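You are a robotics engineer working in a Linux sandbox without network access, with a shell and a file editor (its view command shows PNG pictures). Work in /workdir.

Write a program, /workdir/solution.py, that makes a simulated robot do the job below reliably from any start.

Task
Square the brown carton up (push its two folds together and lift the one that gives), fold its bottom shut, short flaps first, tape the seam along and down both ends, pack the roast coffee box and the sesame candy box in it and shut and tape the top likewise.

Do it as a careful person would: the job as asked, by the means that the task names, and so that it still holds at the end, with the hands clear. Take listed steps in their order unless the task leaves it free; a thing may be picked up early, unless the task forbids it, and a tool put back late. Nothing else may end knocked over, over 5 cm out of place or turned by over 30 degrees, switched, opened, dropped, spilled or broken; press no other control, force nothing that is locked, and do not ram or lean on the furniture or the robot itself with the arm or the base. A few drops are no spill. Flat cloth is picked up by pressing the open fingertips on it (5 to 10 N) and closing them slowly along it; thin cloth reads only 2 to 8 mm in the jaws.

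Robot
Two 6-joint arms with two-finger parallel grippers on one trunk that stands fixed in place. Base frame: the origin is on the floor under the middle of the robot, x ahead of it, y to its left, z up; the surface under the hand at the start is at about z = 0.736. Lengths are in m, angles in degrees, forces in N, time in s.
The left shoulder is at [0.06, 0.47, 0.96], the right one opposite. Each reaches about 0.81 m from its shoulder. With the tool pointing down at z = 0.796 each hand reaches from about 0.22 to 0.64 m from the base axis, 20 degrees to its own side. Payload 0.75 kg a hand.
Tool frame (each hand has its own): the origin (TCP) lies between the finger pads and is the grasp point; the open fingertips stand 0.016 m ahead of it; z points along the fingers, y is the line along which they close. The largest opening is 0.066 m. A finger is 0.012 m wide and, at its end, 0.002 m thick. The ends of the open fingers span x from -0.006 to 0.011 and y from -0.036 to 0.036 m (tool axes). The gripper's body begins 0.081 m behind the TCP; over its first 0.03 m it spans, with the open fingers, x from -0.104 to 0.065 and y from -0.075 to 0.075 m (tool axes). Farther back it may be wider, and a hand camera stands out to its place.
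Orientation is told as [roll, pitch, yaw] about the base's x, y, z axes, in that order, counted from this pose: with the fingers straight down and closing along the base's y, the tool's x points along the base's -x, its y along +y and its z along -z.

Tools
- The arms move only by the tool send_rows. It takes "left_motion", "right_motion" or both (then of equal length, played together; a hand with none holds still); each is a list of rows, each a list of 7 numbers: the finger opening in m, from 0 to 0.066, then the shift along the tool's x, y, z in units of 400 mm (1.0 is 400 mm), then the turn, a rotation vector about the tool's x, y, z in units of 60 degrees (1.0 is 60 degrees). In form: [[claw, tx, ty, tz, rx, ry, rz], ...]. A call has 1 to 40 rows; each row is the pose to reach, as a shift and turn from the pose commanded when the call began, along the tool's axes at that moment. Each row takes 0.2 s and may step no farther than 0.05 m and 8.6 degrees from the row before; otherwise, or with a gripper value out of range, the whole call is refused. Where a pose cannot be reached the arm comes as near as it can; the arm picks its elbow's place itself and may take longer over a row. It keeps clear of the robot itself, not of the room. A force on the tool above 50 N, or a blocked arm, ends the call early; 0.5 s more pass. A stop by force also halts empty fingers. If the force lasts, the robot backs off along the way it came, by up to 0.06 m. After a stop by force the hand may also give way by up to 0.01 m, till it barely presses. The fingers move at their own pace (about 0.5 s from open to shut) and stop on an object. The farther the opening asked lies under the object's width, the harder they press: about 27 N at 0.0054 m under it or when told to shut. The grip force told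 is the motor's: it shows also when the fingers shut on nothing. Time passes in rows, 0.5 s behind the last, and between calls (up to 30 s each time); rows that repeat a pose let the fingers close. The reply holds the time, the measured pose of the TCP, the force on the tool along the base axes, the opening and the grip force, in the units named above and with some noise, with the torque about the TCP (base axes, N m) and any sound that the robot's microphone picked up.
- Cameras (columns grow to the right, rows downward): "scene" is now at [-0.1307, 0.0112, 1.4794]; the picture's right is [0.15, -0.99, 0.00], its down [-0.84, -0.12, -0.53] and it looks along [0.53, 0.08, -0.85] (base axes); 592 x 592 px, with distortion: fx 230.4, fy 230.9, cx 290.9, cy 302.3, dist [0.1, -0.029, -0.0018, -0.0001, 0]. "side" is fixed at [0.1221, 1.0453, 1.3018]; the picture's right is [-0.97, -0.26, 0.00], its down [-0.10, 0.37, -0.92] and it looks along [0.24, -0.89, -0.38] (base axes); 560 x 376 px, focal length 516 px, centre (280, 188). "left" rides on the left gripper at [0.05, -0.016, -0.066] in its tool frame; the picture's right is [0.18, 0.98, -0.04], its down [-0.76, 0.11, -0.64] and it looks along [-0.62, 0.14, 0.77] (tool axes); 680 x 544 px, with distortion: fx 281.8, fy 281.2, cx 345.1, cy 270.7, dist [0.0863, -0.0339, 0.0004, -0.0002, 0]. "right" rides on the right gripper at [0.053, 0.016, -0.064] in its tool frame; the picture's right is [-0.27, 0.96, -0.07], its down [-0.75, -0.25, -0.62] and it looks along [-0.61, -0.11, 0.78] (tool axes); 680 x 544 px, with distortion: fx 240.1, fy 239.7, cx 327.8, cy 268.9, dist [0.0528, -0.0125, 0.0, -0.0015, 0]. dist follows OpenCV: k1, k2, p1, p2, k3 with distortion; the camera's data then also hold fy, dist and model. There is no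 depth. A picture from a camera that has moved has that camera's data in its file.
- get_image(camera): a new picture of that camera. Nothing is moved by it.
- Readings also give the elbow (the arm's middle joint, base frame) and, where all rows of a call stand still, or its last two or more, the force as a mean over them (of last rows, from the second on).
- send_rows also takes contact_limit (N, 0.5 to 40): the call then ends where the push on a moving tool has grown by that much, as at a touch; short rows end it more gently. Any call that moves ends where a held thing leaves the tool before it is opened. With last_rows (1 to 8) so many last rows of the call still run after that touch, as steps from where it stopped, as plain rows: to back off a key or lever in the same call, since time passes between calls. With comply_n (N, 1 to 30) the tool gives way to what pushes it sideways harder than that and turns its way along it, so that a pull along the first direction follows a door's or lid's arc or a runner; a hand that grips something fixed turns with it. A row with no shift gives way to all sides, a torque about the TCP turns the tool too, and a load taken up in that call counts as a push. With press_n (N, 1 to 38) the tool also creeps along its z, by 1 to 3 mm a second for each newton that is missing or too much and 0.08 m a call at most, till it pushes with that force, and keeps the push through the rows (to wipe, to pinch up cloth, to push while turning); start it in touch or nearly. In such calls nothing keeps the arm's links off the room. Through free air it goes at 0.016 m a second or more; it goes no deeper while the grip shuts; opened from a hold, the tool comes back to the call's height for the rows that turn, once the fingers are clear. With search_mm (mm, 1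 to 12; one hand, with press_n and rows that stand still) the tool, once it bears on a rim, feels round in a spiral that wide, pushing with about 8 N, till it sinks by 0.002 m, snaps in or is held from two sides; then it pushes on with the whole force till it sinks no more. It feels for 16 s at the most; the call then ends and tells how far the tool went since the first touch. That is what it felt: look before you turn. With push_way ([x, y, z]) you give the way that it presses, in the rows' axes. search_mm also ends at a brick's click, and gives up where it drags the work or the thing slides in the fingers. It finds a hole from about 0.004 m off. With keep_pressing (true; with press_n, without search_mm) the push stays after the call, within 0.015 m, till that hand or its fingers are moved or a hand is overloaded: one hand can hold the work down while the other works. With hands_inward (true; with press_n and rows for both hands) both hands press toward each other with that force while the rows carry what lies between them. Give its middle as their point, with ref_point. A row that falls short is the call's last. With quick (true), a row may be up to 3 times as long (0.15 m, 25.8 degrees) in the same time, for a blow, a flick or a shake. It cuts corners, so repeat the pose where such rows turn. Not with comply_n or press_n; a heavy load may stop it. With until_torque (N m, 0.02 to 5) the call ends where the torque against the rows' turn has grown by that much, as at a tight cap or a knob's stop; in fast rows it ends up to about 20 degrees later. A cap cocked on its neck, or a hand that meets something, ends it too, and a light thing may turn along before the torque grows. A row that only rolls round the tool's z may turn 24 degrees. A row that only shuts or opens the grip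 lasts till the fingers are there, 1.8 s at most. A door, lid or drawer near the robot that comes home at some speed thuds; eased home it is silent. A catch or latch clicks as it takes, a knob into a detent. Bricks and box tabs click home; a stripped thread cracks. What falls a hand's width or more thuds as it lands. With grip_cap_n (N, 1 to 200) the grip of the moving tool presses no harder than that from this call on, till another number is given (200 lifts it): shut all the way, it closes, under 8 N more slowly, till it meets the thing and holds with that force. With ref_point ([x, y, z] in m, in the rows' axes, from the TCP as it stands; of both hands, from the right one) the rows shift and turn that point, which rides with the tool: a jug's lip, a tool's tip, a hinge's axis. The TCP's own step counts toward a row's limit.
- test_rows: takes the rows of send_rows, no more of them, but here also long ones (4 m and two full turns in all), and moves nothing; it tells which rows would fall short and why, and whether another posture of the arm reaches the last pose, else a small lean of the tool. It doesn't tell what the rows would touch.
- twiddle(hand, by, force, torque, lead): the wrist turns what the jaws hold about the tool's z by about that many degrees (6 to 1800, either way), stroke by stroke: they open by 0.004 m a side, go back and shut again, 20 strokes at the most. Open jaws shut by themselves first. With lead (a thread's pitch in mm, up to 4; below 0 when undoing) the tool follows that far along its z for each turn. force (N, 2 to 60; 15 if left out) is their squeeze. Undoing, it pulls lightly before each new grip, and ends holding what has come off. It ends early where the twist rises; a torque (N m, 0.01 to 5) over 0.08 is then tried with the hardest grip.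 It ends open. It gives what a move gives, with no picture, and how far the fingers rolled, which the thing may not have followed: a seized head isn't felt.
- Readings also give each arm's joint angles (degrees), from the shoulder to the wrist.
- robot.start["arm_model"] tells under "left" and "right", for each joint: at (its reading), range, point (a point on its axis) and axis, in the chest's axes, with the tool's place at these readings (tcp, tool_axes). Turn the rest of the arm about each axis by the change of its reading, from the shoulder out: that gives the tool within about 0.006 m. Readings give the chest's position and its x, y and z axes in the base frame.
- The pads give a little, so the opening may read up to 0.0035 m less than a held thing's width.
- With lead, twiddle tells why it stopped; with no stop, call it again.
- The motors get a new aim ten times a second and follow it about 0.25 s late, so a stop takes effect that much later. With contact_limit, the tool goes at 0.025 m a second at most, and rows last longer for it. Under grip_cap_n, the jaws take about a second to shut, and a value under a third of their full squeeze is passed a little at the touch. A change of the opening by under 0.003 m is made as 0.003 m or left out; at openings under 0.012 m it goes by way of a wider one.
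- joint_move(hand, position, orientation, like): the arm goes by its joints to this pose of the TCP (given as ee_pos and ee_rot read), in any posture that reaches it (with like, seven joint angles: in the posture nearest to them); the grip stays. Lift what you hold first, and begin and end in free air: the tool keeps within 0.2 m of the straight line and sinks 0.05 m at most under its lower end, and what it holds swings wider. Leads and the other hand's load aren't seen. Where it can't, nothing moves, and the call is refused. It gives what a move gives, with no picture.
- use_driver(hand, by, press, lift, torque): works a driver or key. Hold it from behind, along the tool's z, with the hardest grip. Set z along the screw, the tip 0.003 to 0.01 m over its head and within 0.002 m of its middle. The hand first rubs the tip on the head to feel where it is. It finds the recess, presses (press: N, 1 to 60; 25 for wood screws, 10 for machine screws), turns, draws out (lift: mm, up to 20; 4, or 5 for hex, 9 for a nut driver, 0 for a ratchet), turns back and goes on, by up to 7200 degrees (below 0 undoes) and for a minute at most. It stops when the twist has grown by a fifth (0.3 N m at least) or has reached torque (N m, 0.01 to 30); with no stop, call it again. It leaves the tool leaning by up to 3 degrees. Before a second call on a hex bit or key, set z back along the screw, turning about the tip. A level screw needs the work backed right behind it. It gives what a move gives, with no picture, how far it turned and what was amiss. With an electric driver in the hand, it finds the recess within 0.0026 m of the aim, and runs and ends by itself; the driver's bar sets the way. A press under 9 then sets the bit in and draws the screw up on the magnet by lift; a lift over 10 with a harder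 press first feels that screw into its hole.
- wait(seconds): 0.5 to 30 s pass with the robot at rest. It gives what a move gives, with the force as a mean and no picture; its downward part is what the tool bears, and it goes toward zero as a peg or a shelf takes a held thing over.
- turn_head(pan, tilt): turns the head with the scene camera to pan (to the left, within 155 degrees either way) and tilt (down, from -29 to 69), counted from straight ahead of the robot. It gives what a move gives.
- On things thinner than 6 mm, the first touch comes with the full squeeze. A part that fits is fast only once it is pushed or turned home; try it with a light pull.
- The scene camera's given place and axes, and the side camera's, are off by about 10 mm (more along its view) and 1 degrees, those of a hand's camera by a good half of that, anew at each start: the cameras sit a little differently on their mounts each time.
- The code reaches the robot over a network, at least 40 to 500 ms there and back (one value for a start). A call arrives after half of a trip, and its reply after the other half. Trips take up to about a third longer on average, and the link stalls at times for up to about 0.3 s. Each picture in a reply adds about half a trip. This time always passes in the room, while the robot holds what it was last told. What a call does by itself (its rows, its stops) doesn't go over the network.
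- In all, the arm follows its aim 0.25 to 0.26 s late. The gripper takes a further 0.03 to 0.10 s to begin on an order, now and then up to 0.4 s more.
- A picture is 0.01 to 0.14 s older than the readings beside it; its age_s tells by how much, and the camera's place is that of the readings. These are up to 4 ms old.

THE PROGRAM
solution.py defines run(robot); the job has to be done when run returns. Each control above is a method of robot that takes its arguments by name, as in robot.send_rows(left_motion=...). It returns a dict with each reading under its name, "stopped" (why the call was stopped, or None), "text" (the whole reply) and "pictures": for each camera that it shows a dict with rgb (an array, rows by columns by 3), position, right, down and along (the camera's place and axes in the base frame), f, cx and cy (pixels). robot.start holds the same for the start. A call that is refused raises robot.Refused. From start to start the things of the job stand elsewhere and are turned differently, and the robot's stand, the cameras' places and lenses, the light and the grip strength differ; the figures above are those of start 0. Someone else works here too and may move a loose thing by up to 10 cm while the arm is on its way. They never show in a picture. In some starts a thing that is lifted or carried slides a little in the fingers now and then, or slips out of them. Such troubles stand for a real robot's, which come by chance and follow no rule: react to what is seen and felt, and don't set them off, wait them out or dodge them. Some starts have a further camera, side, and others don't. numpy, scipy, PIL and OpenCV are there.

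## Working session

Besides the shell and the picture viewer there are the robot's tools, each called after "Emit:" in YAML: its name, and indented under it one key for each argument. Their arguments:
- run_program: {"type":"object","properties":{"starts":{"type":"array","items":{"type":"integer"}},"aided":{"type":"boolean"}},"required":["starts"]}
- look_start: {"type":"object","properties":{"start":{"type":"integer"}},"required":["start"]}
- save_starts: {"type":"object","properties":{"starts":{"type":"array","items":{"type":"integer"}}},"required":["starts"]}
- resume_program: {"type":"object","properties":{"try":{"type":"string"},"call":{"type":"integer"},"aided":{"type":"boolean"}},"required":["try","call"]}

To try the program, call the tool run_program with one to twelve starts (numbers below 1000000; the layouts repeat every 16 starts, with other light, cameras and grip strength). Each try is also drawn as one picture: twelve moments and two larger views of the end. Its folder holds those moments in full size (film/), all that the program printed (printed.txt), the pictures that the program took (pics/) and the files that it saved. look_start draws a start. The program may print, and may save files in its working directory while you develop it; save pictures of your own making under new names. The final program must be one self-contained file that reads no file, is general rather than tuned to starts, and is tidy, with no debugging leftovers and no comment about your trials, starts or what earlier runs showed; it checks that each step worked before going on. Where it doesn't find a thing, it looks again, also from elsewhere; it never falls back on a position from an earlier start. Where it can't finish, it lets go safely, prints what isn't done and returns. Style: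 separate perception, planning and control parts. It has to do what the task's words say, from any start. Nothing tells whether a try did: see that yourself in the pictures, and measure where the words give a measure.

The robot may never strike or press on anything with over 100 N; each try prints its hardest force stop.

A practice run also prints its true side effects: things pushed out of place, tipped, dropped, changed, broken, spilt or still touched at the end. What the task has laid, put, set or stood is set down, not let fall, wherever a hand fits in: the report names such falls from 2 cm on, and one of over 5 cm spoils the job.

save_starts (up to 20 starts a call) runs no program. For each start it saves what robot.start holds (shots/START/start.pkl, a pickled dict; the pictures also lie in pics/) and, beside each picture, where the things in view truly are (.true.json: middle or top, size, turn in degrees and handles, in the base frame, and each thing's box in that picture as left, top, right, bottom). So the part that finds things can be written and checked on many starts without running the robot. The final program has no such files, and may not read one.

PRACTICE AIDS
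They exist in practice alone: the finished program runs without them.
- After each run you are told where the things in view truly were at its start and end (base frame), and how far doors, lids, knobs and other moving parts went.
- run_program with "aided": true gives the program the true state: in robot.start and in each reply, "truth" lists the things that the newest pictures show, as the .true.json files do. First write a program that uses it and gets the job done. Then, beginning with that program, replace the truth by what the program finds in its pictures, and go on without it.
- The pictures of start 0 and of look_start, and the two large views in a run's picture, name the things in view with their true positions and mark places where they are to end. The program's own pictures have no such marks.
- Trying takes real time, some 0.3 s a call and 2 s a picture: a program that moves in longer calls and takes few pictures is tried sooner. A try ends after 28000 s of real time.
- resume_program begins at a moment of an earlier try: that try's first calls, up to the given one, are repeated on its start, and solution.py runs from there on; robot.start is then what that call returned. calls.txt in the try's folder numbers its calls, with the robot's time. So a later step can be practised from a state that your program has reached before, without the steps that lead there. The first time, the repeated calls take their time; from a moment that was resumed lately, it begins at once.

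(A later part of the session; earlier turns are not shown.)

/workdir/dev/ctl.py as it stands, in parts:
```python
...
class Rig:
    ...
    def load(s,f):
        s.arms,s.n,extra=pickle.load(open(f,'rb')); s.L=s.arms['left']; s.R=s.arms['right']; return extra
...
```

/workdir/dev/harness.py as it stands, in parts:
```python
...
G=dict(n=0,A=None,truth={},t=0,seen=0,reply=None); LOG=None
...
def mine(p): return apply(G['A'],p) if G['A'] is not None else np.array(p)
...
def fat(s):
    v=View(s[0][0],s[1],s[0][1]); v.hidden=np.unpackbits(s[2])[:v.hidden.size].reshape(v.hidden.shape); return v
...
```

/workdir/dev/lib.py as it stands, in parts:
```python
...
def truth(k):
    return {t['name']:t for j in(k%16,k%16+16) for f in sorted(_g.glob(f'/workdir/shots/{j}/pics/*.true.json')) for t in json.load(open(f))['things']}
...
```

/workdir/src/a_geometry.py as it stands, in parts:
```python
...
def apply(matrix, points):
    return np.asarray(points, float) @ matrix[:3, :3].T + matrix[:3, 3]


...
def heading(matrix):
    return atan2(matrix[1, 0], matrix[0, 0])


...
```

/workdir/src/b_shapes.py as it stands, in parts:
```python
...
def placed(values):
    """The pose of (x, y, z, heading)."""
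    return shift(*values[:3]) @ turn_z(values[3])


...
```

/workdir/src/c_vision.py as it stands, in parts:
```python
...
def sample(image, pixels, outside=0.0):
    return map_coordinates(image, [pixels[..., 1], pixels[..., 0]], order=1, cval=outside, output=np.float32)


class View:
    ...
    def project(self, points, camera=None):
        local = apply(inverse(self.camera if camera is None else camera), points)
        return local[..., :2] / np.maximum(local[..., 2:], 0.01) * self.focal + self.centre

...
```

```bash
cd /workdir && cat dev/lc.sh; W=150 dev/lc.sh 092_start51 66 140 | cut -c1-190
```

```text
#!/bin/bash
# usage: lc.sh RUN fromcall tocall
python3 - "$@" <<'PY'
import sys,re,os
run,a,b=sys.argv[1],int(sys.argv[2]),int(sys.argv[3]); n=0
for l in open(f'/workdir/runs/{run}/log.txt'):
    m=re.match(r'\s*(?:STOP |heard )?(\d+) ',l)
    if m: n=int(m[1])
    if a<=n<=b:
        l=re.sub(r'\[([a-z_]+:[0-9]+)[^]]*\]',r'\1',l); l=re.sub(r' g0\.0| \d+s(?= )|fold_|_flaps','',l); l=re.sub(r'\[ +','[',re.sub(r' +',' ',l)).strip()
        if not l.startswith('heard') or 'snap' in l or 'crack' in l: print(l[:int(os.environ.get('W',170))])
PY
66 swing:126 l [359 556 1123] lag[-1 0 -3] F[0 0 -3] g65.9
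67 swing:126 r [370 -545 1119] lag[0 0 1] F[5 0 2] g65.9
done places: call 68 t=126
== room1
70 see_box set_aside:246 roast [0.391 0.186 0.731] 158 err [-5 -1 -4] -2.2 size [-14 -6 -8] sup [0.8, 0.82, 0.8, 0.82, 0.8, 0.82] 0.4s
71 swing:126 l [365 196 876] lag[1 -1 0] F[0 -1 2] g65.9
74 see_box take_box:207 FAILED (the roast coffee box is not to be seen) guess sup [0.45, 0.57, 0.46, 0.57, 0.45, 0.57, 0.57, 0.43, 0.5, 0.43, 0.57, 0.
74 Trying again, because the roast coffee box is not to be seen
75 clear_hand:796 l [364 197 874] lag[1 -1 2] F[2 -1 1] g65.9
76 clear_hand:807 l [351 202 945] lag[-2 1 -2] F[1 0 -2] g65.9
77 clear_hand:796 r [369 -545 1119] lag[1 0 0] F[1 0 2] g65.9
78 clear_hand:807 r [355 -544 1189] lag[0 0 -1] F[-3 3 -4] g65.9
79 swing:126 l [358 557 1121] lag[0 -1 -1] F[1 -1 -3] g65.9
80 swing:126 r [370 -547 1120] lag[0 2 1] F[5 -2 4] g65.9
82 see_box set_aside:246 roast [0.391 0.186 0.731] 159 err [-5 0 -4] -1.8 size [-15 -7 -8] sup [0.83, 0.82, 0.83, 0.82, 0.83, 0.82] 0.4s
83 swing:126 l [366 197 874] lag[1 -2 1] F[1 1 2] g65.9
86 see_box take_box:207 roast [0.388 0.182 0.731] 161 err [-7 -5 -3] 0.2 size [-11 -5 -6] sup [0.62, 0.49, 0.46, 0.54, 0.62, 0.51] 1.1s
87 take_box:215 l [380 184 820] lag[-1 1 -1] F[-3 3 1] g65.9
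88 take_box:216 l [394 174 813] lag[-9 9 -21] F[-7 5 25] g65.9
88 Trying again, because the fingers came down on something
89 clear_hand:796 l [396 173 816] lag[-2 2 -3] F[-1 0 -3] g65.9
90 clear_hand:807 l [372 185 877] lag[2 -2 3] F[2 -1 -2] g65.9
91 clear_hand:796 r [369 -548 1119] lag[1 1 1] F[2 0 2] g65.9
92 clear_hand:807 r [356 -546 1189] lag[-1 1 -1] F[-3 2 -4] g65.9
93 swing:126 l [358 555 1122] lag[0 1 -3] F[2 -1 -4] g65.9
94 swing:126 r [370 -546 1119] lag[0 1 2] F[4 -2 2] g65.9
96 see_box set_aside:246 sesame [0.575 0.166 0.731] -6 err [2 0 -1] -0.9 size [-5 -3 -3] sup [0.8, 0.95, 0.56, 0.53, 0.36, 0.38] 0.3s
97 swing:126 l [552 166 861] lag[-2 3 -1] F[-6 5 0] g65.9
100 see_box take_box:207 sesame [0.573 0.164 0.731] -6 err [0 -2 1] -0.0 size [1 2 1] sup [0.94, 0.43] 0.3s
101 take_box:215 l [563 163 806] lag[0 2 0] F[-6 4 2] g65.9
102 take_box:216 l [571 165 778] lag[-1 -1 0] F[-7 4 2] g65.9
103 take_box:216 l [574 164 768] lag[-1 -1 -1] F[-7 4 2] g65.9
104 take_box:217 l [575 164 767] lag[-2 0 -1] F[-7 4 1] g52.2
105 take_box:221 l [575 165 795] lag[-2 -1 -3] F[2 -2 -5] g52.2
106 take_box:221 l [574 165 808] lag[-1 -1 -2] F[1 -1 -6] g52.2
107 swing:126 l [363 479 806] lag[2 1 1] F[4 -2 -4] g52.2
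108 put_box:240 l [363 480 779] lag[2 0 0] F[1 0 0] g52.2
109 put_box:240 l [362 481 766] lag[3 -1 -1] F[-4 0 8] g52.2
110 release_box:225 l [362 481 765] lag[3 -1 0] F[-2 2 8] g52.2
111 release_box:226 l [362 481 764] lag[3 -1 1] F[0 0 2] g65.9
112 release_box:227 l [362 481 764] lag[3 -1 1] F[-1 0 2] g65.9
113 put_box:243 l [367 482 827] lag[-2 -2 -1] F[0 1 -3] g65.9
done room1: call 114 t=201
== room
116 see_box set_aside:246 roast [0.41 0.172 0.731] -28 err [0 -4 -2] -7.0 size [-4 -2 -3] sup [0.81, 0.82, 0.84, 0.82, 0.81, 0.82] 0.5s
117 swing:126 l [386 182 881] lag[1 2 -1] F[-3 3 1] g65.9
120 see_box take_box:207 roast [0.405 0.171 0.731] -20 err [-5 -5 -3] 0.3 size [-12 -6 -6] sup [0.63, 0.44, 0.63, 0.44, 0.64, 0.44] 0.8s
121 take_box:215 l [396 174 821] lag[-1 0 -1] F[-2 4 1] g65.9
122 take_box:216 l [410 163 813] lag[-9 9 -21] F[-8 6 25] g65.9
122 Trying again, because the fingers came down on something
123 clear_hand:796 l [411 162 816] lag[-1 1 -3] F[0 -1 -4] g65.9
124 clear_hand:807 l [390 173 880] lag[0 -1 0] F[5 -4 -1] g65.9
125 clear_hand:796 r [370 -545 1118] lag[0 0 1] F[5 -2 3] g65.9
126 clear_hand:807 r [355 -543 1188] lag[0 -1 -1] F[-3 2 -4] g65.9
127 swing:126 l [357 555 1120] lag[0 1 -1] F[0 -1 -2] g65.9
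128 swing:126 r [369 -545 1121] lag[1 0 0] F[4 -2 3] g65.9
130 see_box set_aside:246 roast [0.425 0.16 0.731] -25 err [0 -6 -1] -4.4 size [-4 -2 -3] sup [0.85, 0.88, 0.82, 0.88, 0.82, 0.88] 0.5s
131 swing:126 l [400 170 881] lag[2 1 0] F[1 0 2] g65.9
134 see_box take_box:207 roast [0.421 0.16 0.731] -20 err [-4 -5 -3] 0.3 size [-12 -5 -6] sup [0.64, 0.46, 0.47, 0.46, 0.64, 0.41] 0.7s
135 take_box:215 l [412 164 820] lag[-1 0 -1] F[-4 3 1] g65.9
136 take_box:216 l [426 153 813] lag[-8 9 -21] F[-7 5 23] g65.9
136 Trying again, because the fingers came down on something
137 clear_hand:796 l [428 151 816] lag[-2 2 -3] F[1 0 -3] g65.9
138 clear_hand:807 l [407 163 879] lag[0 -2 1] F[4 -2 -1] g65.9
139 clear_hand:796 r [369 -545 1121] lag[0 0 0] F[4 -2 4] g65.9
140 clear_hand:807 r [354 -544 1190] lag[0 0 -2] F[-4 1 -4] g65.9
```

```bash
cd /workdir && sed -n 1,428p src/c_vision.py
```

```text
# ----------------------------------------------------------------------------
# Perception: pictures, and fitting shapes to the warm-coloured things in them
# ----------------------------------------------------------------------------

def sample(image, pixels, outside=0.0):
    return map_coordinates(image, [pixels[..., 1], pixels[..., 0]], order=1, cval=outside, output=np.float32)


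class View:
    """An undistorted picture, with its colours balanced so that the bench is (1, 1, 1)."""

    def __init__(self, picture, camera, white=None):
        self.camera = camera
        self.focal = np.array([picture["f"], picture.get("fy", picture["f"])])
        self.centre = np.array([picture["cx"], picture["cy"]])
        lens = np.eye(3)
        lens[:2] = np.c_[np.diag(self.focal), self.centre]
        raw = cv2.undistort(np.asarray(picture["rgb"], np.float32), lens, np.array(picture.get("dist", np.zeros(5)), float))
        self.white = self.bench_colour(raw, white)
        self.rgb = raw / self.white.astype(np.float32)
        self.tint = self.rgb[..., 0] - self.rgb[..., 2]
        red, green, blue = cv2.split(cv2.GaussianBlur(self.rgb, (0, 0), 0.8) + 0.02)
        self.warmth = np.log(red / blue)
        self.hue = (red - green) / np.maximum(red - blue, 0.02)
        self.warm = (red - blue > 0.19) & (self.warmth > 0.22)
        self.hidden = ((red < 0.38) & ~self.warm).astype(np.uint8)

    def bench_colour(self, raw, white):
        """The bench is the least warm of the large bright areas; a known cast helps to pick it out."""
        x, y = np.mgrid[0.3:0.7:0.01, -0.55:0.4:0.01]
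        pixels = self.project(np.c_[x.ravel(), y.ravel(), np.full(x.size, BENCH_HEIGHT)])
        colours = np.stack([sample(raw[..., c], pixels) for c in range(3)], axis=1)
        colours = colours[colours.min(axis=1) > 30]
        if white is not None:
            colours = colours[np.ptp(np.log(colours / white), axis=1) < 0.12]
        if len(colours) < 20:
            return np.full(3, 170.0) if white is None else white
        colours = colours[colours.sum(axis=1) > 0.65 * np.percentile(colours.sum(axis=1), 85)]
        warmth = colours[:, 0] / colours[:, 2]
        return np.median(colours[warmth <= 1.12 * np.percentile(warmth, 15)], axis=0)

    def project(self, points, camera=None):
        local = apply(inverse(self.camera if camera is None else camera), points)
        return local[..., :2] / np.maximum(local[..., 2:], 0.01) * self.focal + self.centre

    def hull(self, solid):
        return cv2.convexHull(np.round(self.project(solid).clip(-3000, 3000) * 8).astype(np.int32))

    def silhouette(self, solids, grow=0):
        mask = np.zeros(self.tint.shape, np.uint8)
        for solid in solids:
            if apply(inverse(self.camera), solid)[:, 2].min() > 0.01:
                cv2.fillConvexPoly(mask, self.hull(solid), 1, shift=3)
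        return cv2.dilate(mask, np.ones((2 * grow + 1,) * 2, np.uint8)) if grow else mask

    def hide(self, spheres):
        """Marks where the robot's arms and its deck may stand in front of things."""
        behind_deck = self.camera[0, 3] < DECK_EDGE
        mask = self.silhouette([cuboid((0.1, -0.6, DECK_TOP), (DECK_EDGE + 0.03, 0.6, DECK_TOP))] * int(behind_deck))
        local = apply(inverse(self.camera), spheres[:, :3])
        for centre, point, radius in zip(self.project(spheres[:, :3]), local, spheres[:, 3]):
            if point[2] > 0.15:
                cv2.circle(mask, (int(centre[0]), int(centre[1])), int(radius * self.focal[0] / point[2] + 1), 1, -1)
        self.hidden |= mask & ~self.warm

    def without(self, solids):
        """This view with other things taken for mere obstacles to it."""
        other, mask = copy(self), self.silhouette(solids, 1)
        other.hidden, other.warm = self.hidden | mask, self.warm & (mask == 0)
        return other

    def reds(self):
        """This view with nothing but red taken for warm."""
        other, redness = copy(self), self.rgb[..., 0] - 1.7 * self.rgb[..., 1]
        other.tint, other.warm = 1.5 * redness.clip(min=-0.04), redness > 0.1
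        other.hidden = self.hidden & (self.rgb[..., 0] < 0.01)
        return other

    def creams(self):
        """This view with cream, which may be so bright that it looks white, taken for warm; from close by, fully so."""
        close = self.camera[2, 3] - BENCH_HEIGHT < 0.6
        other, glare = copy(self), 1.5 * (cv2.GaussianBlur(self.rgb[..., 1], (0, 0), 0.8) - 1.17).clip(min=0)
        other.tint = 2 * (self.warmth + glare).clip(-0.05, 0.22) if close else self.tint + glare
        other.warm = (self.warmth + glare > 0.16) & (other.tint > 0.19) & (self.hidden == 0)
        return other

    def votes(self, wanted):
        """+1 where a thing may be, -1 where it cannot, 0 where the view is blocked."""
        return np.where(wanted, 1.0, self.hidden - 1.0).astype(np.float32)

    def cover(self, votes, solids):
        """The votes that a shape collects."""
        mask = self.silhouette(solids)
        x, y, w, h = cv2.boundingRect(mask)
        return float((votes[y:y + h, x:x + w] * mask[y:y + h, x:x + w]).sum())

    def outline(self, solids):
        """Points on the silhouette, as (vertex, vertex, share between them), and their outward normals."""
        first, second, share, normals, count = [], [], [], [], 0
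        corners = [self.project(solid) for solid in solids]
        spacing = np.clip(np.ptp(np.vstack(corners), axis=0).max() / 45, 2, 8)
        for pixels in corners:
            ring = cv2.convexHull(pixels.astype(np.float32), returnPoints=False)[:, 0]
            for i, j in zip(ring, np.roll(ring, -1)):
                edge = pixels[j] - pixels[i]
                n = int(min(norm(edge), 1500) / spacing + 0.4)
                first += [count + i] * n
                second += [count + j] * n
                share += [(k + 0.5) / n for k in range(n)]
                normals += [unit((edge[1], -edge[0]))] * n
            count += len(pixels)
        marks, normals = np.c_[first, second, share], np.reshape(normals, (-1, 2))
        outside = self.project(marked_points(solids, marks)) + 2.5 * normals
        free = sample(self.silhouette(solids), outside, outside=1.0) < 0.1
        return marks[free], normals[free]

    def edges(self, solids, reach):
        """Looks across the silhouette for the step from warm to grey; also tells how much of it is in view."""
        marks, normals = self.outline(solids)
        pixels = self.project(marked_points(solids, marks))
        steps = np.arange(-reach - 3, reach + 3.1, 0.5)
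        line = pixels[:, None] + steps[:, None] * normals[:, None]
        sideways = (normals[:, ::-1] * (1, -1))[:, None]
        profile = sum(sample(self.tint, line + side * sideways) for side in (-1, 0, 1)) / 3
        fall = -gaussian_filter1d(profile, 1.6, axis=1, order=1, mode="nearest")
        possible = (np.roll(profile, -5, axis=1) < 0.15 + 0.3 * profile) & (np.abs(steps) <= reach)
        best = np.argmax(fall * possible * np.exp(-0.7 * (steps / reach) ** 2), axis=1)
        rows = np.arange(len(best))
        before, peak, after = (fall[rows, np.clip(best + k, 0, len(steps) - 1)] for k in (-1, 0, 1))
        offset = steps[best] + 0.25 * ((after - before) / np.maximum(2 * peak - before - after, 1e-6)).clip(-2, 2)
        found = pixels + offset[:, None] * normals
        in_view = sample(self.hidden, pixels + 2.5 * normals, outside=1.0) < 0.3
        good = possible[rows, best] & (peak > 0.014) & (np.abs(offset) < reach)
        for out in (2.0, 3.5):
            good &= sample(self.hidden, found + out * normals, outside=1.0) < 0.3
        return Edges(marks[good], normals[good], found[good], int((in_view | good).sum()))


def marked_points(solids, marks):
    vertices = np.vstack(solids)
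    share = marks[:, 2:]
    return vertices[marks[:, 0].astype(int)] * (1 - share) + vertices[marks[:, 1].astype(int)] * share


@dataclass
class Edges:
    marks: np.ndarray
    normals: np.ndarray
    pixels: np.ndarray
    in_view: int

    def misfit(self, view, solids, camera=None):
        return ((view.project(marked_points(solids, self.marks), camera) - self.pixels) * self.normals).sum(axis=1)


@dataclass
class Fit:
    values: np.ndarray
    support: float
    points: int

    @property
    def good(self):
        return self.support > 0.5 and self.points >= 12


def soften(misfit, scale):
    """Residuals whose squares grow only slowly for outliers."""
    return np.sign(misfit) * np.sqrt(np.log1p((misfit / scale) ** 2))


def settle(views, shape, guess, steps, wanted=lambda view: view.warm):
    """Coarse search for the values with which a shape covers most of the wanted colour."""
    votes = [view.votes(wanted(view)) for view in views]

    def score(values):
        solids = shape(values)
        return sum(view.cover(its_votes, solids) for view, its_votes in zip(views, votes))

    values, steps = np.array(guess, float), np.array(steps, float)
    best, random = score(values), np.random.default_rng(0)
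    for scale in (1, 0.5, 0.25, 0.12):
        moves = np.r_[np.diag(steps)[steps > 0], 0.7 * steps * random.normal(size=(4, len(steps)))] * scale
        for _ in range(4):
            before = best
            for move in np.r_[moves, -moves]:
                best, values = max((best, values), (score(values + move), values + move), key=lambda pair: pair[0])
            if best == before:
                break
    return values


def fit(views, shape, guess, spread, reach=6.0, settled=False):
    """Fits a shape's silhouette to the edges in the first view, then in all; values with no spread stay fixed."""
    guess, spread = np.array(guess, float), np.array(spread, float)
    basis = np.diag(spread)[spread > 0]
    state = np.zeros(len(basis))
    rounds = [[reach], [0.7 * reach], [3.0], [2.0]]
    if len(views) > 1:
        rounds = [[reach] + [30.0] * (len(views) - 1)] if settled else rounds
        rounds += [[2.0] + [span] * (len(views) - 1) for span in (22.0, 12.0, 7.0, 4.0, 3.0)]
    for spans in rounds:
        edges = [view.edges(shape(guess + state @ basis), span) for view, span in zip(views, spans)]

        def misfits(state):
            solids = shape(guess + state @ basis)
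            return np.concatenate([edge.misfit(view, solids) / span for view, edge, span in zip(views, edges, spans)])

        state = least_squares(lambda s: np.r_[soften(misfits(s), 1 / 3), s], state, max_nfev=12).x
    near = int((np.abs(misfits(state)) < 0.65).sum())
    return Fit(guess + state @ basis, near / max(sum(edge.in_view for edge in edges), 1), near)


class Plan:
    """A view of the bench from straight above."""

    CELL = 0.005
    GRID = np.mgrid[0.1:0.9:CELL, -0.85:0.7:CELL]

    def __init__(self, view, height):
        self.pixels = view.project(np.dstack([*self.GRID, np.full(self.GRID[0].shape, height)]))

    def of(self, image):
        return sample(image.astype(np.float32), self.pixels)

    @classmethod
    def at(cls, image, points):
        cells = (np.asarray(points)[..., :2] - cls.GRID[:, 0, 0]) / cls.CELL
        return sample(image, np.atleast_2d(cells[..., ::-1]))

    def match(self, layers, headings, within=True):
        """The (x, y, heading) at which templates, given as functions of local x and y, score best."""
        dx, dy = np.mgrid[-50:51, -50:51] * self.CELL
        images = [(self.of(image), template) for image, template in layers]
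        best = (-np.inf, None)
        for angle in headings:
            x, y = dx * cos(angle) + dy * sin(angle), dy * cos(angle) - dx * sin(angle)
            score = sum(cv2.filter2D(image, -1, template(x, y).astype(np.float32), borderType=cv2.BORDER_CONSTANT)
                        for image, template in images)
            score = np.where((self.GRID[0] < 0.74) & within, score, -np.inf)
            cell = np.unravel_index(np.argmax(score), score.shape)
            if score[cell] > best[0]:
                best = (score[cell], (self.GRID[0][cell], self.GRID[1][cell], angle))
        return best[1]


def framed_rectangle(length, width, rim):
    """A template that wants its inside filled and its rim empty."""
    def template(x, y):
        out = np.maximum(np.abs(x) - length / 2, np.abs(y) - width / 2)
        return np.where(out < 0, 1.0, np.where(out < rim, -0.5, 0.0))
    return template


def card_pixels(view):
    return view.warm & (view.warmth < 1.15) & (view.hue > 0.3) & (view.hue < 0.7)


def slot_darkness(view, base):
    """How clearly the slots between short and long flaps show where this reading puts them."""
    x, y = np.meshgrid(WIDTH - LENGTH / 2 + np.arange(-0.016, 0.0161, 0.001), np.r_[-0.115:-0.06:0.004, 0.06:0.115:0.004])
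    pixels = view.project(apply(base, np.dstack([x, y, flat_top(x)])))
    red = sample(view.rgb[..., 0], pixels)
    rows = (sample(view.warm.astype(np.uint8), pixels)[:, [0, -1]] > 0.5).all(axis=1)
    return (np.median(red, axis=1) - red.min(axis=1))[rows].mean() if rows.sum() > 5 else 0.0


def find_flat_carton(views, bench, height_spread=0.0, last=None):
    """The base of the flat carton, or None. Its slots, or its last known pose, tell which end is which."""
    scene, template = views[0], framed_rectangle(LENGTH + WIDTH, 2 * HALF_TUBE, 0.03)
    x, y, angle = Plan(scene, bench + 0.01).match([(scene.votes(card_pixels(scene)), template)], range(-180, 0, 4))
    readings = [fit(views, lambda values: flat_shape(placed(values)), (x - WIDTH / 2 * cos(a), y - WIDTH / 2 * sin(a), bench, a),
                    (0.02, 0.02, height_spread, 5)) for a in (angle, angle + 180)]
    if last is None:
        best = max(readings, key=lambda reading: slot_darkness(scene, placed(reading.values)))
    else:
        best = max(readings, key=lambda reading: cos(reading.values[3] - heading(last)))
    return placed(best.values) if best.good else None


def find_carton(views, guess, spread, bench=None):
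    """The opened carton near a guess, or None; with the bench's height given, it rests on it."""
    def carton(change):
        return guess.changed(change) if bench is None else guess.changed(change).resting(bench)

    def shape(change):
        return carton(change).shape()

    spread = np.array(spread, float)
    start = np.zeros(len(spread))
    results = [fit(views, shape, start, spread)]
    if results[0].support < 0.75:
        results.append(fit(views, shape, settle(views[:1], shape, start, spread), spread))
    if max(result.support for result in results) < 0.65:
        votes, steps = views[0].votes(views[0].warm), np.linspace(-0.12, 0.12, 9)
        start = max((np.r_[x, y, 0, 0, 0, turn, np.zeros(5)] for x, y, turn in product(steps, steps, range(-40, 41, 20))),
                    key=lambda change: views[0].cover(votes, shape(change)))
        results.append(fit(views, shape, settle(views[:1], shape, start, spread), spread))
    best = max(results, key=lambda result: result.support)
    return carton(best.values) if best.good else None


def find_gun(views, bench, last=None):
    """The base of the tape gun lying on the bench, or None; it is sought by its colours, and where it was last."""
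    first = views[0]
    red = first.warm & (first.warmth > 0.6) & (first.hue > 0.7)
    orange = first.warm & (first.warmth > 1.0) & (first.hue < 0.62)

    def radius(x, y):
        return np.hypot(x - ROLL[0], y - ROLL[1])

    def handle(x, y):
        return (np.abs(x + 0.088) < 0.065) & (np.abs(y + 0.0175) < 0.012)

    def shape(values):
        return gun_shape(placed(values))

    layers = [(first.votes(red), lambda x, y: (radius(x, y) < 0.033) | handle(x, y)),
              (first.votes(orange), lambda x, y: np.abs(radius(x, y) - 0.048) < 0.007)]
    x, y, angle = Plan(first, bench + 0.05).match(layers, range(-180, 180, 8))
    starts = [settle([first], shape, (x, y, bench, angle), (0.01, 0.01, 0, 5))]
    if last is not None:
        starts.append((*last[:2, 3], bench, heading(last)))
    best = max((fit(views, shape, start, (0.02, 0.02, 0, 5), 4) for start in starts), key=lambda result: result.good * result.points)
    return placed(best.values) if best.good else None


def find_held_gun(views, guess):
    """The base of the gun in the hand, where it may have slid and swung between the fingers, or None."""
    def base(change):
        return guess @ about_hold(twist(change))

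    def shape(change):
        return gun_shape(base(change))[:2]

    views = [view.reds() for view in views]
    result = fit(views, shape, np.zeros(6), (0.005, 0.001, 0.002, 0.7, 5, 0.7), 4)
    if not result.good:
        start = settle(views, shape, np.zeros(6), (0.008, 0, 0.004, 0, 6, 0))
        result = max(result, fit(views, shape, start, (0.008, 0.001, 0.004, 1, 6, 1), 4), key=lambda result: result.support)
    return base(result.values) if result.support > 0.4 else None


def taped_share(view, rim, points):
    """The share of these points on the carton's middle plane, as far as they show, that are warmer than the card beside them."""
    rows = [view.project(apply(rim @ shift(y=across), points)) for across in (-0.006, 0.006, -0.052, 0.052)]
    warmth, shown = (np.array([sample(image, row) for row in rows]) for image in (view.warmth, view.warm.astype(np.uint8)))
    middle, card = warmth[:2][shown[:2] > 0.9], warmth[2:][shown[2:] > 0.9]
    return np.mean(middle > np.median(card) + 0.22) if len(middle) and len(card) else 0.0


def box_colour(view, name):
    """How strongly each pixel shows the box's own colour: yellow for the candy, red for the coffee."""
    excess = view.tint * (2 * view.hue - 1)
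    return np.clip((-excess if "candy" in name else excess) / 0.2, 0, 1) * (view.warm & (view.warmth > 0.5))


def fit_box(views, colour, guess):
    """How well the views bear a box out that lies near the guess and shows its colour, and that box."""
    def shape(change):
        return guess.changed(change).shape()

    start = settle(views, shape, np.zeros(10), (0.01, 0.01, 0, 0, 0, 15, 0, 0, 0, 0))
    result = fit(views, shape, start, (0.02, 0.02, 0, 0, 0, 10, 0.025, 0.001, 0.0005, 0.0005), 4, settled=True)
    covered = views[0].silhouette(shape(result.values)) > views[0].hidden
    needed = 0.6 if guess.base[0, 3] < WORK_DEPTH else 0.85
    plausible = result.support > needed and result.points >= 18 and colour[covered].sum() > 0.12 * covered.sum()
    return result.support * plausible, guess.changed(result.values)


def find_box(views, room, name):
    """A box lying on the bench on one of its long faces, or None."""
    size, colour = np.array(BOX_SIZES[name]), box_colour(views[0], name)
    views = [view.creams() for view in views]
    plan = Plan(views[0], room.bench + size[2] / 2)
    layer = colour + 0.25 * views[0].warm - 0.15, framed_rectangle(size[0] + 0.02, size[1] + 0.03, 0.04)
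    untried = (room.inside > 0) | (Plan.GRID[0] < 0.35)
    best, found = 0, None
    for _ in range(3):
        x, y, angle = plan.match([layer], range(0, 180, 15), untried)
        untried &= np.hypot(Plan.GRID[0] - x, Plan.GRID[1] - y) > 0.09
        for order, odds in (([0, 1, 2], 1.0), ([0, 2, 1], 0.8)):
            support, box = fit_box(views, colour, Box(name, placed((x, y, room.bench, angle)), size[order]))
            if support * odds > best:
                best, found = support * odds, box
        if best > 0.88:
            break
    return found


def box_share(view, carton, name):
    """The share of the carton's inside that is yellower, for the candy, or redder, for the coffee, than the card."""
    inside = view.silhouette([apply(carton.middle, cuboid((-0.1, -0.06, -0.02), (0.1, 0.06, 0)))]) > view.hidden
    if inside.sum() < 100:
        return 0.0
    excess = (cv2.GaussianBlur(view.rgb, (0, 0), 0.8) @ np.array([1, -2, 1]))[inside]
    excess -= np.median(excess)
    return np.mean(excess < -0.14 if "candy" in name else excess > 0.1)


def disc(radius):
    cells = 2 * int(radius / Plan.CELL) + 1
    return cv2.getStructuringElement(cv2.MORPH_ELLIPSE, (cells, cells))


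def distance_from(mask):
    """Each place's distance from a part of the plan, negative within it."""
    outside, inside = (cv2.distanceTransform(part.astype(np.uint8), cv2.DIST_L2, 5) for part in (~mask, mask))
    return (outside - inside) * Plan.CELL


def survey_bench(view, bench, things):
    """Two plans: how far each place is inside the bench's edge, and how far from things foreign to the job."""
    plan = Plan(view, bench)
    shade = np.log(cv2.GaussianBlur(view.rgb, (0, 0), 1.2) + 0.02)
    contrast = cv2.morphologyEx(shade, cv2.MORPH_GRADIENT, np.ones((3, 3), np.uint8)).max(axis=2)
    plain = (np.ptp(shade, axis=2) < 0.14) & (shade[..., 1] > -0.55) & (contrast < 0.06) & (view.hidden == 0)
    bare = plan.of(plain) > 0.5
    known = cv2.dilate(plan.of(view.silhouette(things)), disc(0.025)) > 0.5
    areas = cv2.connectedComponents(cv2.morphologyEx((bare | known).astype(np.uint8), cv2.MORPH_OPEN, disc(0.03)))[1]
    free = areas == np.argmax(np.bincount(areas[known & (areas > 0)], minlength=1))
    top = np.zeros(free.shape, np.uint8)
    cv2.fillConvexPoly(top, cv2.convexHull(cv2.findNonZero((free & ~known).astype(np.uint8))), 1)
    foreign = cv2.erode(top, disc(0.015)) & ~free & (plan.of(view.hidden) < 0.5)
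    foreign = cv2.morphologyEx(foreign, cv2.MORPH_OPEN, disc(0.02)) > 0
    return distance_from(top == 0), distance_from(foreign)
```

```bash
cd /workdir && ls runs/092_start51 | head -50; cat dev/rebox.py; cat dev/lib.py
```

```text
cal.pkl
calls.txt
candy.pkl
coffee.pkl
film
film.png
fold.pkl
fold2.pkl
in475.pkl
in508.pkl
log.txt
open.pkl
park.pkl
pics
places.pkl
printed.txt
rec.pkl
room.pkl
room1.pkl
solution.py
splay.pkl
square.pkl
stand.pkl
tape.pkl
tape2.pkl
turn.pkl
v060_flat.pkl
v060_flat.png
v065_gun.pkl
v065_gun.png
v070_box.pkl
v070_box.png
v074_box.pkl
v074_box.png
v082_box.pkl
v082_box.png
v086_box.pkl
v086_box.png
v096_box.pkl
v096_box.png
v100_box.pkl
v100_box.png
v116_box.pkl
v116_box.png
v120_box.pkl
v120_box.png
v130_box.pkl
v130_box.png
v134_box.pkl
v134_box.png
from harness import *
import glob
n=0;E={1:[],2:[]}
for f in sorted(sum((glob.glob('/workdir/runs/%s*/v*_box.pkl'%a) for a in sys.argv[1:]),[])):
    d=pickle.load(open(f,'rb')); G['A']=d['A']; G['truth']=d['truth']; LAST.clear()
    if 'room' not in d: continue
    V=[fat(s).without(d['things']) for s in d['views']]
    b=find_box(V,d['room'],d['args'][0]); t=d['truth'].get(d['args'][0]); n+=1
    if G['A'] is None: continue
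    if b and t:
        e=np.r_[(b.base[:3,3]+b.size[2]/2*Z-mine(t['centre']))@b.base[:3,:3]*1e3,wrap(heading(b.base)-t['yaw']-heading(G['A']),180),(b.size-t['size'])*1e3]; E[len(V)].append(e)
    if not b or t and abs(e).max()>(9 if len(V)==1 else 4.5): print(f[14:-8],len(V),compare(None,'see_box',b,0)[1] if b else None,[round(x.support,2) for x in LAST])
for k in E: print(k,len(E[k]),np.mean(E[k],0).round(1),np.std(E[k],0).round(1))
"""loads src/* into one namespace, with true file names in tracebacks"""
import glob as _g,pickle,json,sys,time
for _f in sorted(_g.glob('/workdir/src/[a-z]_*.py')): exec(compile(open(_f).read(),_f,'exec'))
np.set_printoptions(precision=3,suppress=True,linewidth=200)
def truth(k):
    return {t['name']:t for j in(k%16,k%16+16) for f in sorted(_g.glob(f'/workdir/shots/{j}/pics/*.true.json')) for t in json.load(open(f))['things']}
def start(k): return pickle.load(open(f'/workdir/shots/{k}/start.pkl','rb'))
def draw(view,shapes,zoom=3,pad=25,box=None):
    im=cv2.resize((view.rgb[...,::-1]*170).clip(0,255).astype(np.uint8),None,fx=zoom,fy=zoom,interpolation=cv2.INTER_CUBIC); A=[]
    for solids in shapes:
        m,n=view.outline(solids); P=view.project(marked_points(solids,m)); A.append(P); e=view.edges(solids,2.5)
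        for p in P: cv2.circle(im,tuple(((p+.5)*zoom).astype(int).tolist()),1,(255,0,0),-1)
        for p in e.pixels: cv2.circle(im,tuple(((p+.5)*zoom).astype(int).tolist()),1,(0,255,0),-1)
    A=np.vstack(A+[np.zeros((0,2))])
    if box is None and not len(A): return im
    x0,y0,x1,y1=(np.array(box if box is not None else np.r_[A.min(0)-pad,A.max(0)+pad]).clip(0)*zoom).astype(int); return im[y0:y1,x0:x1]
def sheet(T,cols,w,h,out='/tmp/m.png',names=None):
    R=[]
    for i,t in enumerate(T):
        s=min(w/t.shape[1],h/t.shape[0]); t=cv2.resize(t,(max(1,int(t.shape[1]*s)),max(1,int(t.shape[0]*s))),interpolation=cv2.INTER_AREA); t=np.pad(t,((0,h-t.shape[0]),(0,w-t.shape[1]),(0,0)))
        if names: cv2.putText(t,str(names[i]),(3,14),0,.5,(0,0,255))
        R.append(t)
    while len(R)%cols: R.append(R[0]*0)
    cv2.imwrite(out,np.vstack([np.hstack(R[i:i+cols]) for i in range(0,len(R),cols)]))
_fit=fit; LAST=[]
def fit(*a,**k):
    r=_fit(*a,**k); LAST.append(r); return r
def old(run,name):
    p=pickle.load(open(f'/workdir/runs/{run:03d}_start1/shot_{name}.pkl','rb')); v=View(p,told_camera(p)); v.hide(np.zeros((0,4))); v.truth={t['name']:t for t in p['truth']}; return v

def dev_steps(J): return [(n,(lambda s=s:J.attempt(*s))) for n,s in zip('cal places room1 room open stand square fold tape turn splay coffee candy fold2 tape2 park'.split(),J.steps().values())]
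def recs(r):
    f=open(f'/workdir/runs/{r}/rec.pkl','rb')
    while True:
        try: yield pickle.load(f)
        except EOFError: return
def state(r): return pickle.load(open(f'/workdir/runs/{r}.pkl','rb'))[0]
```

View /workdir/runs/092_start51/v120_box.png

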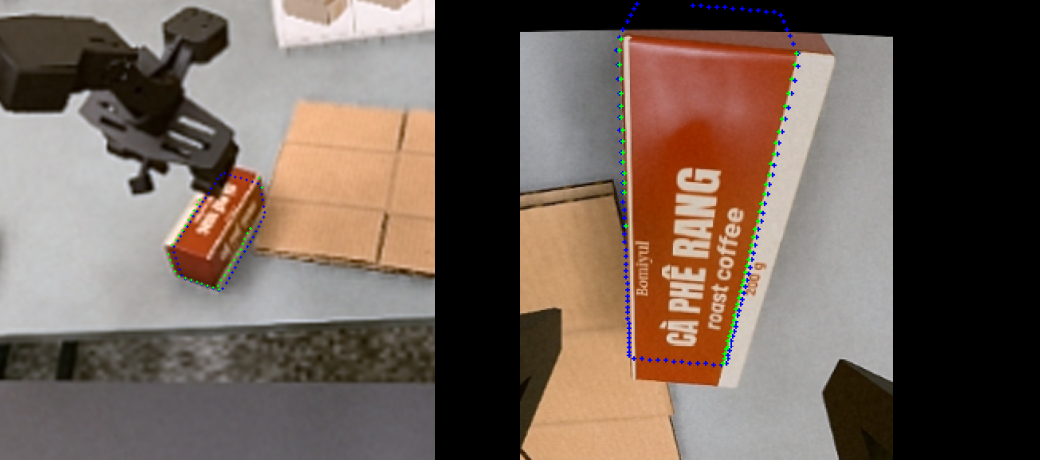

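```bash
cd /workdir/dev && time python3 rebox.py 08 09 2>&1 | cut -c1-170 | tail -50; grep -n "class Box" -A32 ../src/b_shapes.py; grep -n "BOX_SIZES =" ../src/*.py
```

```text
081_start4/v095 2 roast  [0.579 0.069 0.738] 52 err [5 2 0] -0.3 size [3 0 1] [0.77, 0.64, 0.77, 0.64, 0.32, 0.31]
081_start6/v072 2 sesame [ 0.27  -0.536  0.728] 95 err [-228 -715    0] 4.9 size [4 1 1] [0.36, 0.5, 0.9, 0.81]
081_start6/v116 2 sesame [0.505 0.179 0.728] 90 err [8 0 0] 0.0 size [3 1 1] [0.36, 0.57, 0.86, 0.9, 0.96, 0.82]
081_start6/v133 2 sesame [0.505 0.179 0.728] 90 err [8 0 0] 0.0 size [4 1 1] [0.47, 0.58, 0.86, 0.85, 0.93, 0.81]
082_start12/v450 1 roast  [0.624 0.328 0.739] -13 err [ 9 -4 -2] -0.3 size [-5 -3 -4] [0.9, 0.86]
082_start12/v479 1 sesame [0.36  0.345 0.739] 157 err [11  0 -1] -1.4 size [-2 -2 -2] [1.0, 1.0]
082_start12/v483 2 sesame [0.359 0.343 0.739] 157 err [11 -3  0] -0.7 size [2 2 1] [0.73, 0.68, 0.55, 0.59, 0.73, 0.79]
083_start36/v093 2 roast  [0.58  0.071 0.74 ] 52 err [7 3 0] 0.0 size [5 1 2] [0.86, 0.63, 0.1, 0.17, 0.18, 0.15]
083_start37/v414 2 roast  [0.53  0.526 0.743] 7 err [ 5 -1  1] 0.1 size [2 2 2] [0.86, 0.76, 0.86, 0.76, 0.86, 0.76]
083_start37/v443 2 sesame [0.363 0.421 0.743] 171 err [ 5 -1  1] 0.5 size [2 3 2] [0.88, 0.69]
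083_start38/v387 1 roast  [0.558 0.397 0.726] -8 err [ -2 -13   0] -0.6 size [ 0 -1 -1] [0.95, 1.0]
083_start41/v459 2 None [0.56, 0.58, 0.26, 0.32, 0.6, 0.64]
083_start41/v469 2 None [0.54, 0.59, 0.45, 0.31, 0.63, 0.64]
083_start41/v490 2 None [0.41, 0.43, 0.63, 0.64, 0.41, 0.43]
083_start41/v500 2 None [0.65, 0.69, 0.47, 0.44, 0.23, 0.17]
083_start43/v069 1 roast  [0.446 0.067 0.728] 145 err [ 5 -9 -4] 1.6 size [-12  -7  -7] [0.92, 0.98]
083_start43/v085 1 roast  [ 0.434 -0.01   0.728] 149 err [-5 -2 -4] -1.2 size [-13  -7  -8] [0.91, 0.69]
088_start32/v387 1 None [1.0, 0.65, 0.67, 0.65, 0.21, 0.28]
088_start36/v094 2 roast  [0.58  0.071 0.74 ] 52 err [6 3 0] 0.2 size [5 1 1] [0.87, 0.66, 0.24, 0.25, 0.2, 0.16]
088_start57/v073 2 roast  [0.583 0.059 0.736] 121 err [ 4 -3  0] -0.5 size [1 1 1] [0.91, 0.75]
088_start57/v382 2 roast  [0.348 0.375 0.736] 162 err [6 0 0] -0.3 size [1 2 1] [0.98, 0.83]
088_start57/v411 1 sesame [0.488 0.483 0.736] 2 err [11  2 -2] -0.4 size [-1 -1 -1] [1.0, 0.89]
088_start57/v415 2 sesame [0.484 0.481 0.736] 2 err [ 7 -1  0] -0.4 size [3 3 1] [0.95, 0.64]
092_start51/v070 1 roast  [0.391 0.186 0.731] 158 err [-5 -1 -4] -2.2 size [-14  -6  -8] [0.8, 0.82, 0.8, 0.82, 0.8, 0.82]
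092_start51/v074 2 None [0.45, 0.57, 0.46, 0.57, 0.45, 0.57]
092_start51/v082 1 roast  [0.391 0.186 0.731] 159 err [-5  0 -4] -1.8 size [-15  -7  -8] [0.83, 0.82, 0.83, 0.82, 0.83, 0.82]
092_start51/v086 2 roast  [0.388 0.182 0.731] 161 err [-7 -5 -3] 0.2 size [-11  -5  -6] [0.62, 0.49, 0.46, 0.54, 0.62, 0.51]
092_start51/v120 2 roast  [0.405 0.171 0.731] -20 err [-5 -5 -3] 0.3 size [-12  -6  -6] [0.63, 0.44, 0.63, 0.44, 0.64, 0.44]
092_start51/v134 2 roast  [0.421 0.16  0.731] -20 err [-4 -5 -3] 0.3 size [-12  -5  -6] [0.64, 0.46, 0.47, 0.46, 0.64, 0.41]
092_start51/v148 2 roast  [0.429 0.153 0.731] 160 err [-11  -3  -3] 0.3 size [-12  -5  -6] [0.63, 0.46, 0.45, 0.45, 0.65, 0.55]
092_start54/v391 2 roast  [0.545 0.406 0.728] -7 err [ 5 -3  1] 0.1 size [3 1 1] [0.83, 0.89, 0.83, 0.89, 0.83, 0.89]
092_start54/v424 2 sesame [0.348 0.406 0.728] 168 err [ 4 -1  0] 0.2 size [3 2 2] [0.87, 0.69, 0.81, 0.7, 0.34, 0.37]
1 128 [-0.7 -1.1 -1.4 -0.  -3.1 -2.1 -2.1] [3.3 3.  0.8 1.3 2.7 1.4 1.6]
2 131 [-5.6  1.8  0.   0.   1.   1.2  0.8] [60.4 24.9  0.8  0.6  2.5  1.4  1.4]
89:class Box:
90-    name: str
91-    base: np.ndarray
92-    size: np.ndarray
93-
94-    def shape(self):
95-        return [apply(self.base, cuboid(self.size * (-0.5, -0.5, 0), self.size * (0.5, 0.5, 1)))]
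96-
97-    def changed(self, change):
98-        """Shifted (three values), turned (three), scaled (one) and stretched (three)."""
99-        return Box(self.name, nudged(self.base, change), self.size * (1 + change[6]) + change[7:])
100-
101-
102-def flat_top(along):
103-    """Height of the flat carton's upper face."""
104-    return 2 * CARD + np.minimum(along + LENGTH / 2, WIDTH) * sin(2)
105-
106-
107-def flat_shape(base):
108-    """The upper face of the flat carton, and the long flaps that show from under its short ones."""
109-    left, crease, right = -LENGTH / 2 - 0.0006, WIDTH - LENGTH / 2, WIDTH + LENGTH / 2 + 0.0006
110-    plates = ((left, crease, LONG_HINGE), (crease, right, LONG_HINGE),
111-              (left + 0.0036, crease, SHORT_HINGE + FLAP), (crease, right - 0.0036, HALF_TUBE - 0.0003))
112-    upper = [[(x, y, flat_top(x)) for x in (a, b) for y in (-half, half)] for a, b, half in plates]
113-    lower = [(x, y, CARD) for x in (left + 0.004, crease) for y in (0.001 - HALF_TUBE, HALF_TUBE - 0.001)]
114-    return [apply(base, plate) for plate in upper + [lower]]
115-
116-
117-def flat_bulk(base):
118-    return [apply(base, cuboid((-LENGTH / 2, -HALF_TUBE, 0), (LENGTH / 2 + WIDTH, HALF_TUBE, 0.014)))]
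119-
120-
121-def gun_shape(base):
../src/b_shapes.py:14:BOX_SIZES = {"sesame candy box": (0.111, 0.050, 0.040), "roast coffee box": (0.121, 0.052, 0.060)}
real	1m35.:00s
user	1m30.378s
sys	0m2.268s
```

```bash
cd /workdir/dev && cat > /tmp/a.py <<'E'
from harness import *
import glob
d=pickle.load(open('/workdir/runs/092_start51/v120_box.pkl','rb'))
V=[fat(s) for s in d['views']]
v=V[1]; print(v.rgb.shape)
G['A']=d['A']; t=d['truth']['roast coffee box']; print(t)
b=Box('x',placed((*(mine(t['centre'])-t['size'][2]/2*Z),t['yaw']+heading(G['A']))),np.array(t['size']))
for v in V:
  for y in np.arange(-0.04,0.041,0.004):
    p=v.project(apply(b.base,np.array([[0.0,y,b.size[2]]])))
    print(round(y,3),[round(float(sample(v.rgb[...,c],p)[0]),2) for c in range(3)],round(float(sample(v.warmth,p)[0]),2))
  print()
S={n:[] for n in BOX_SIZES}
for k in range(16):
    T=truth(k)
    for n in S:
        if n in T: S[n].append(T[n]['size'])
for n in S: print(n,(np.array(S[n])/BOX_SIZES[n]).round(3).tolist())
E
PYTHONPATH=. python3 /tmp/a.py
```

```text
Traceback (most recent call last):
  File "/tmp/a.py", line 1, in <module>
    from harness import *
  File "/workdir/dev/harness.py", line 2, in <module>
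    from lib import *
  File "/workdir/dev/lib.py", line 3, in <module>
    for _f in sorted(_g.glob('/workdir/src/[a-z]_*.py')): exec(compile(open(_f).read(),_f,'exec'))
                                                          ~~~~^^^^^^^^^^^^^^^^^^^^^^^^^^^^^^^^^^^^
  File "/workdir/src/a_geometry.py", line 7, in <module>
    import cv2
ModuleNotFoundError: No module named 'cv2'
```

```bash
cd /workdir/dev && echo $PYTHONPATH; cp /tmp/a.py _a.py; python3 _a.py
```

```text
(544, 680, 3)
{'name': 'roast coffee box', 'centre': [0.408, 0.169, 0.766], 'size': [0.128, 0.055, 0.064], 'yaw': 159.0, 'tilt': 0, 'foot_top_z': [0.734, 0.798]}
-0.04 [1.08, 1.07, 1.06] 0.02
-0.036 [1.08, 1.06, 1.05] 0.04
-0.032 [1.1, 1.07, 1.03] 0.07
-0.028 [1.24, 1.16, 1.08] 0.14
-0.024 [1.34, 1.16, 1.04] 0.24
-0.02 [1.36, 1.06, 0.9] 0.41
-0.016 [1.09, 0.67, 0.46] 0.68
-0.012 [1.2, 0.73, 0.53] 0.79
-0.008 [1.31, 0.84, 0.64] 0.83
-0.004 [1.06, 0.59, 0.35] 0.9
-0.0 [1.15, 0.73, 0.51] 0.74
0.004 [1.33, 0.97, 0.78] 0.58
0.008 [1.31, 0.94, 0.74] 0.59
0.012 [1.35, 0.93, 0.74] 0.77
0.016 [1.0, 0.5, 0.24] 1.15
0.02 [1.09, 0.59, 0.34] 1.1
0.024 [1.21, 0.8, 0.58] 0.83
0.028 [1.03, 0.67, 0.43] 0.93
0.032 [0.73, 0.38, 0.11] 1.36
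0.036 [0.81, 0.5, 0.24] 1.18
0.04 [1.0, 0.74, 0.52] 0.84

-0.04 [0.95, 0.94, 0.94] 0.01
-0.036 [0.94, 0.92, 0.91] 0.03
-0.032 [0.91, 0.9, 0.89] 0.03
-0.028 [0.89, 0.87, 0.85] 0.05
-0.024 [1.24, 1.17, 1.11] 0.12
-0.02 [1.34, 1.06, 0.87] 0.51
-0.016 [1.18, 0.92, 0.72] 0.56
-0.012 [0.93, 0.39, 0.05] 2.44
-0.008 [0.83, 0.4, 0.14] 1.08
-0.004 [0.94, 0.4, 0.06] 2.24
-0.0 [1.32, 1.17, 1.05] 0.3
0.004 [0.85, 0.43, 0.13] 1.22
0.008 [0.9, 0.49, 0.22] 1.01
0.012 [1.29, 1.16, 1.04] 0.27
0.016 [1.32, 1.06, 0.88] 0.55
0.02 [0.88, 0.35, 0.04] 2.62
0.024 [0.91, 0.51, 0.26] 0.95
0.028 [1.34, 1.13, 0.99] 0.4
0.032 [0.84, 0.62, 0.39] 0.74
0.036 [0.91, 0.67, 0.44] 0.71
0.04 [0.95, 0.71, 0.47] 0.68

sesame candy box [[1.063, 1.08, 1.075], [1.027, 1.04, 1.025], [1.072, 1.08, 1.075], [1.054, 1.06, 1.075], [0.928, 0.94, 0.925], [1.0, 1.0, 1.0], [0.964, 0.98, 0.975], [1.054, 1.06, 1.075], [0.919, 0.94, 0.925], [0.937, 0.94, 0.95], [0.955, 0.96, 0.95], [1.027, 1.04, 1.025], [1.0, 1.02, 1.025], [0.964, 0.98, 0.975], [0.982, 0.98, 0.975], [1.027, 1.04, 1.05]]
roast coffee box [[1.066, 1.077, 1.067], [1.025, 1.038, 1.033], [1.074, 1.077, 1.083], [1.058, 1.058, 1.067], [0.926, 0.942, 0.933], [1.0, 1.0, 1.0], [0.967, 0.981, 0.983], [1.058, 1.058, 1.067], [0.926, 0.923, 0.933], [0.942, 0.942, 0.95], [0.95, 0.962, 0.967], [1.025, 1.038, 1.033], [1.008, 1.019, 1.017], [0.967, 0.981, 0.983], [0.975, 0.981, 0.983], [1.033, 1.038, 1.033]]
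```

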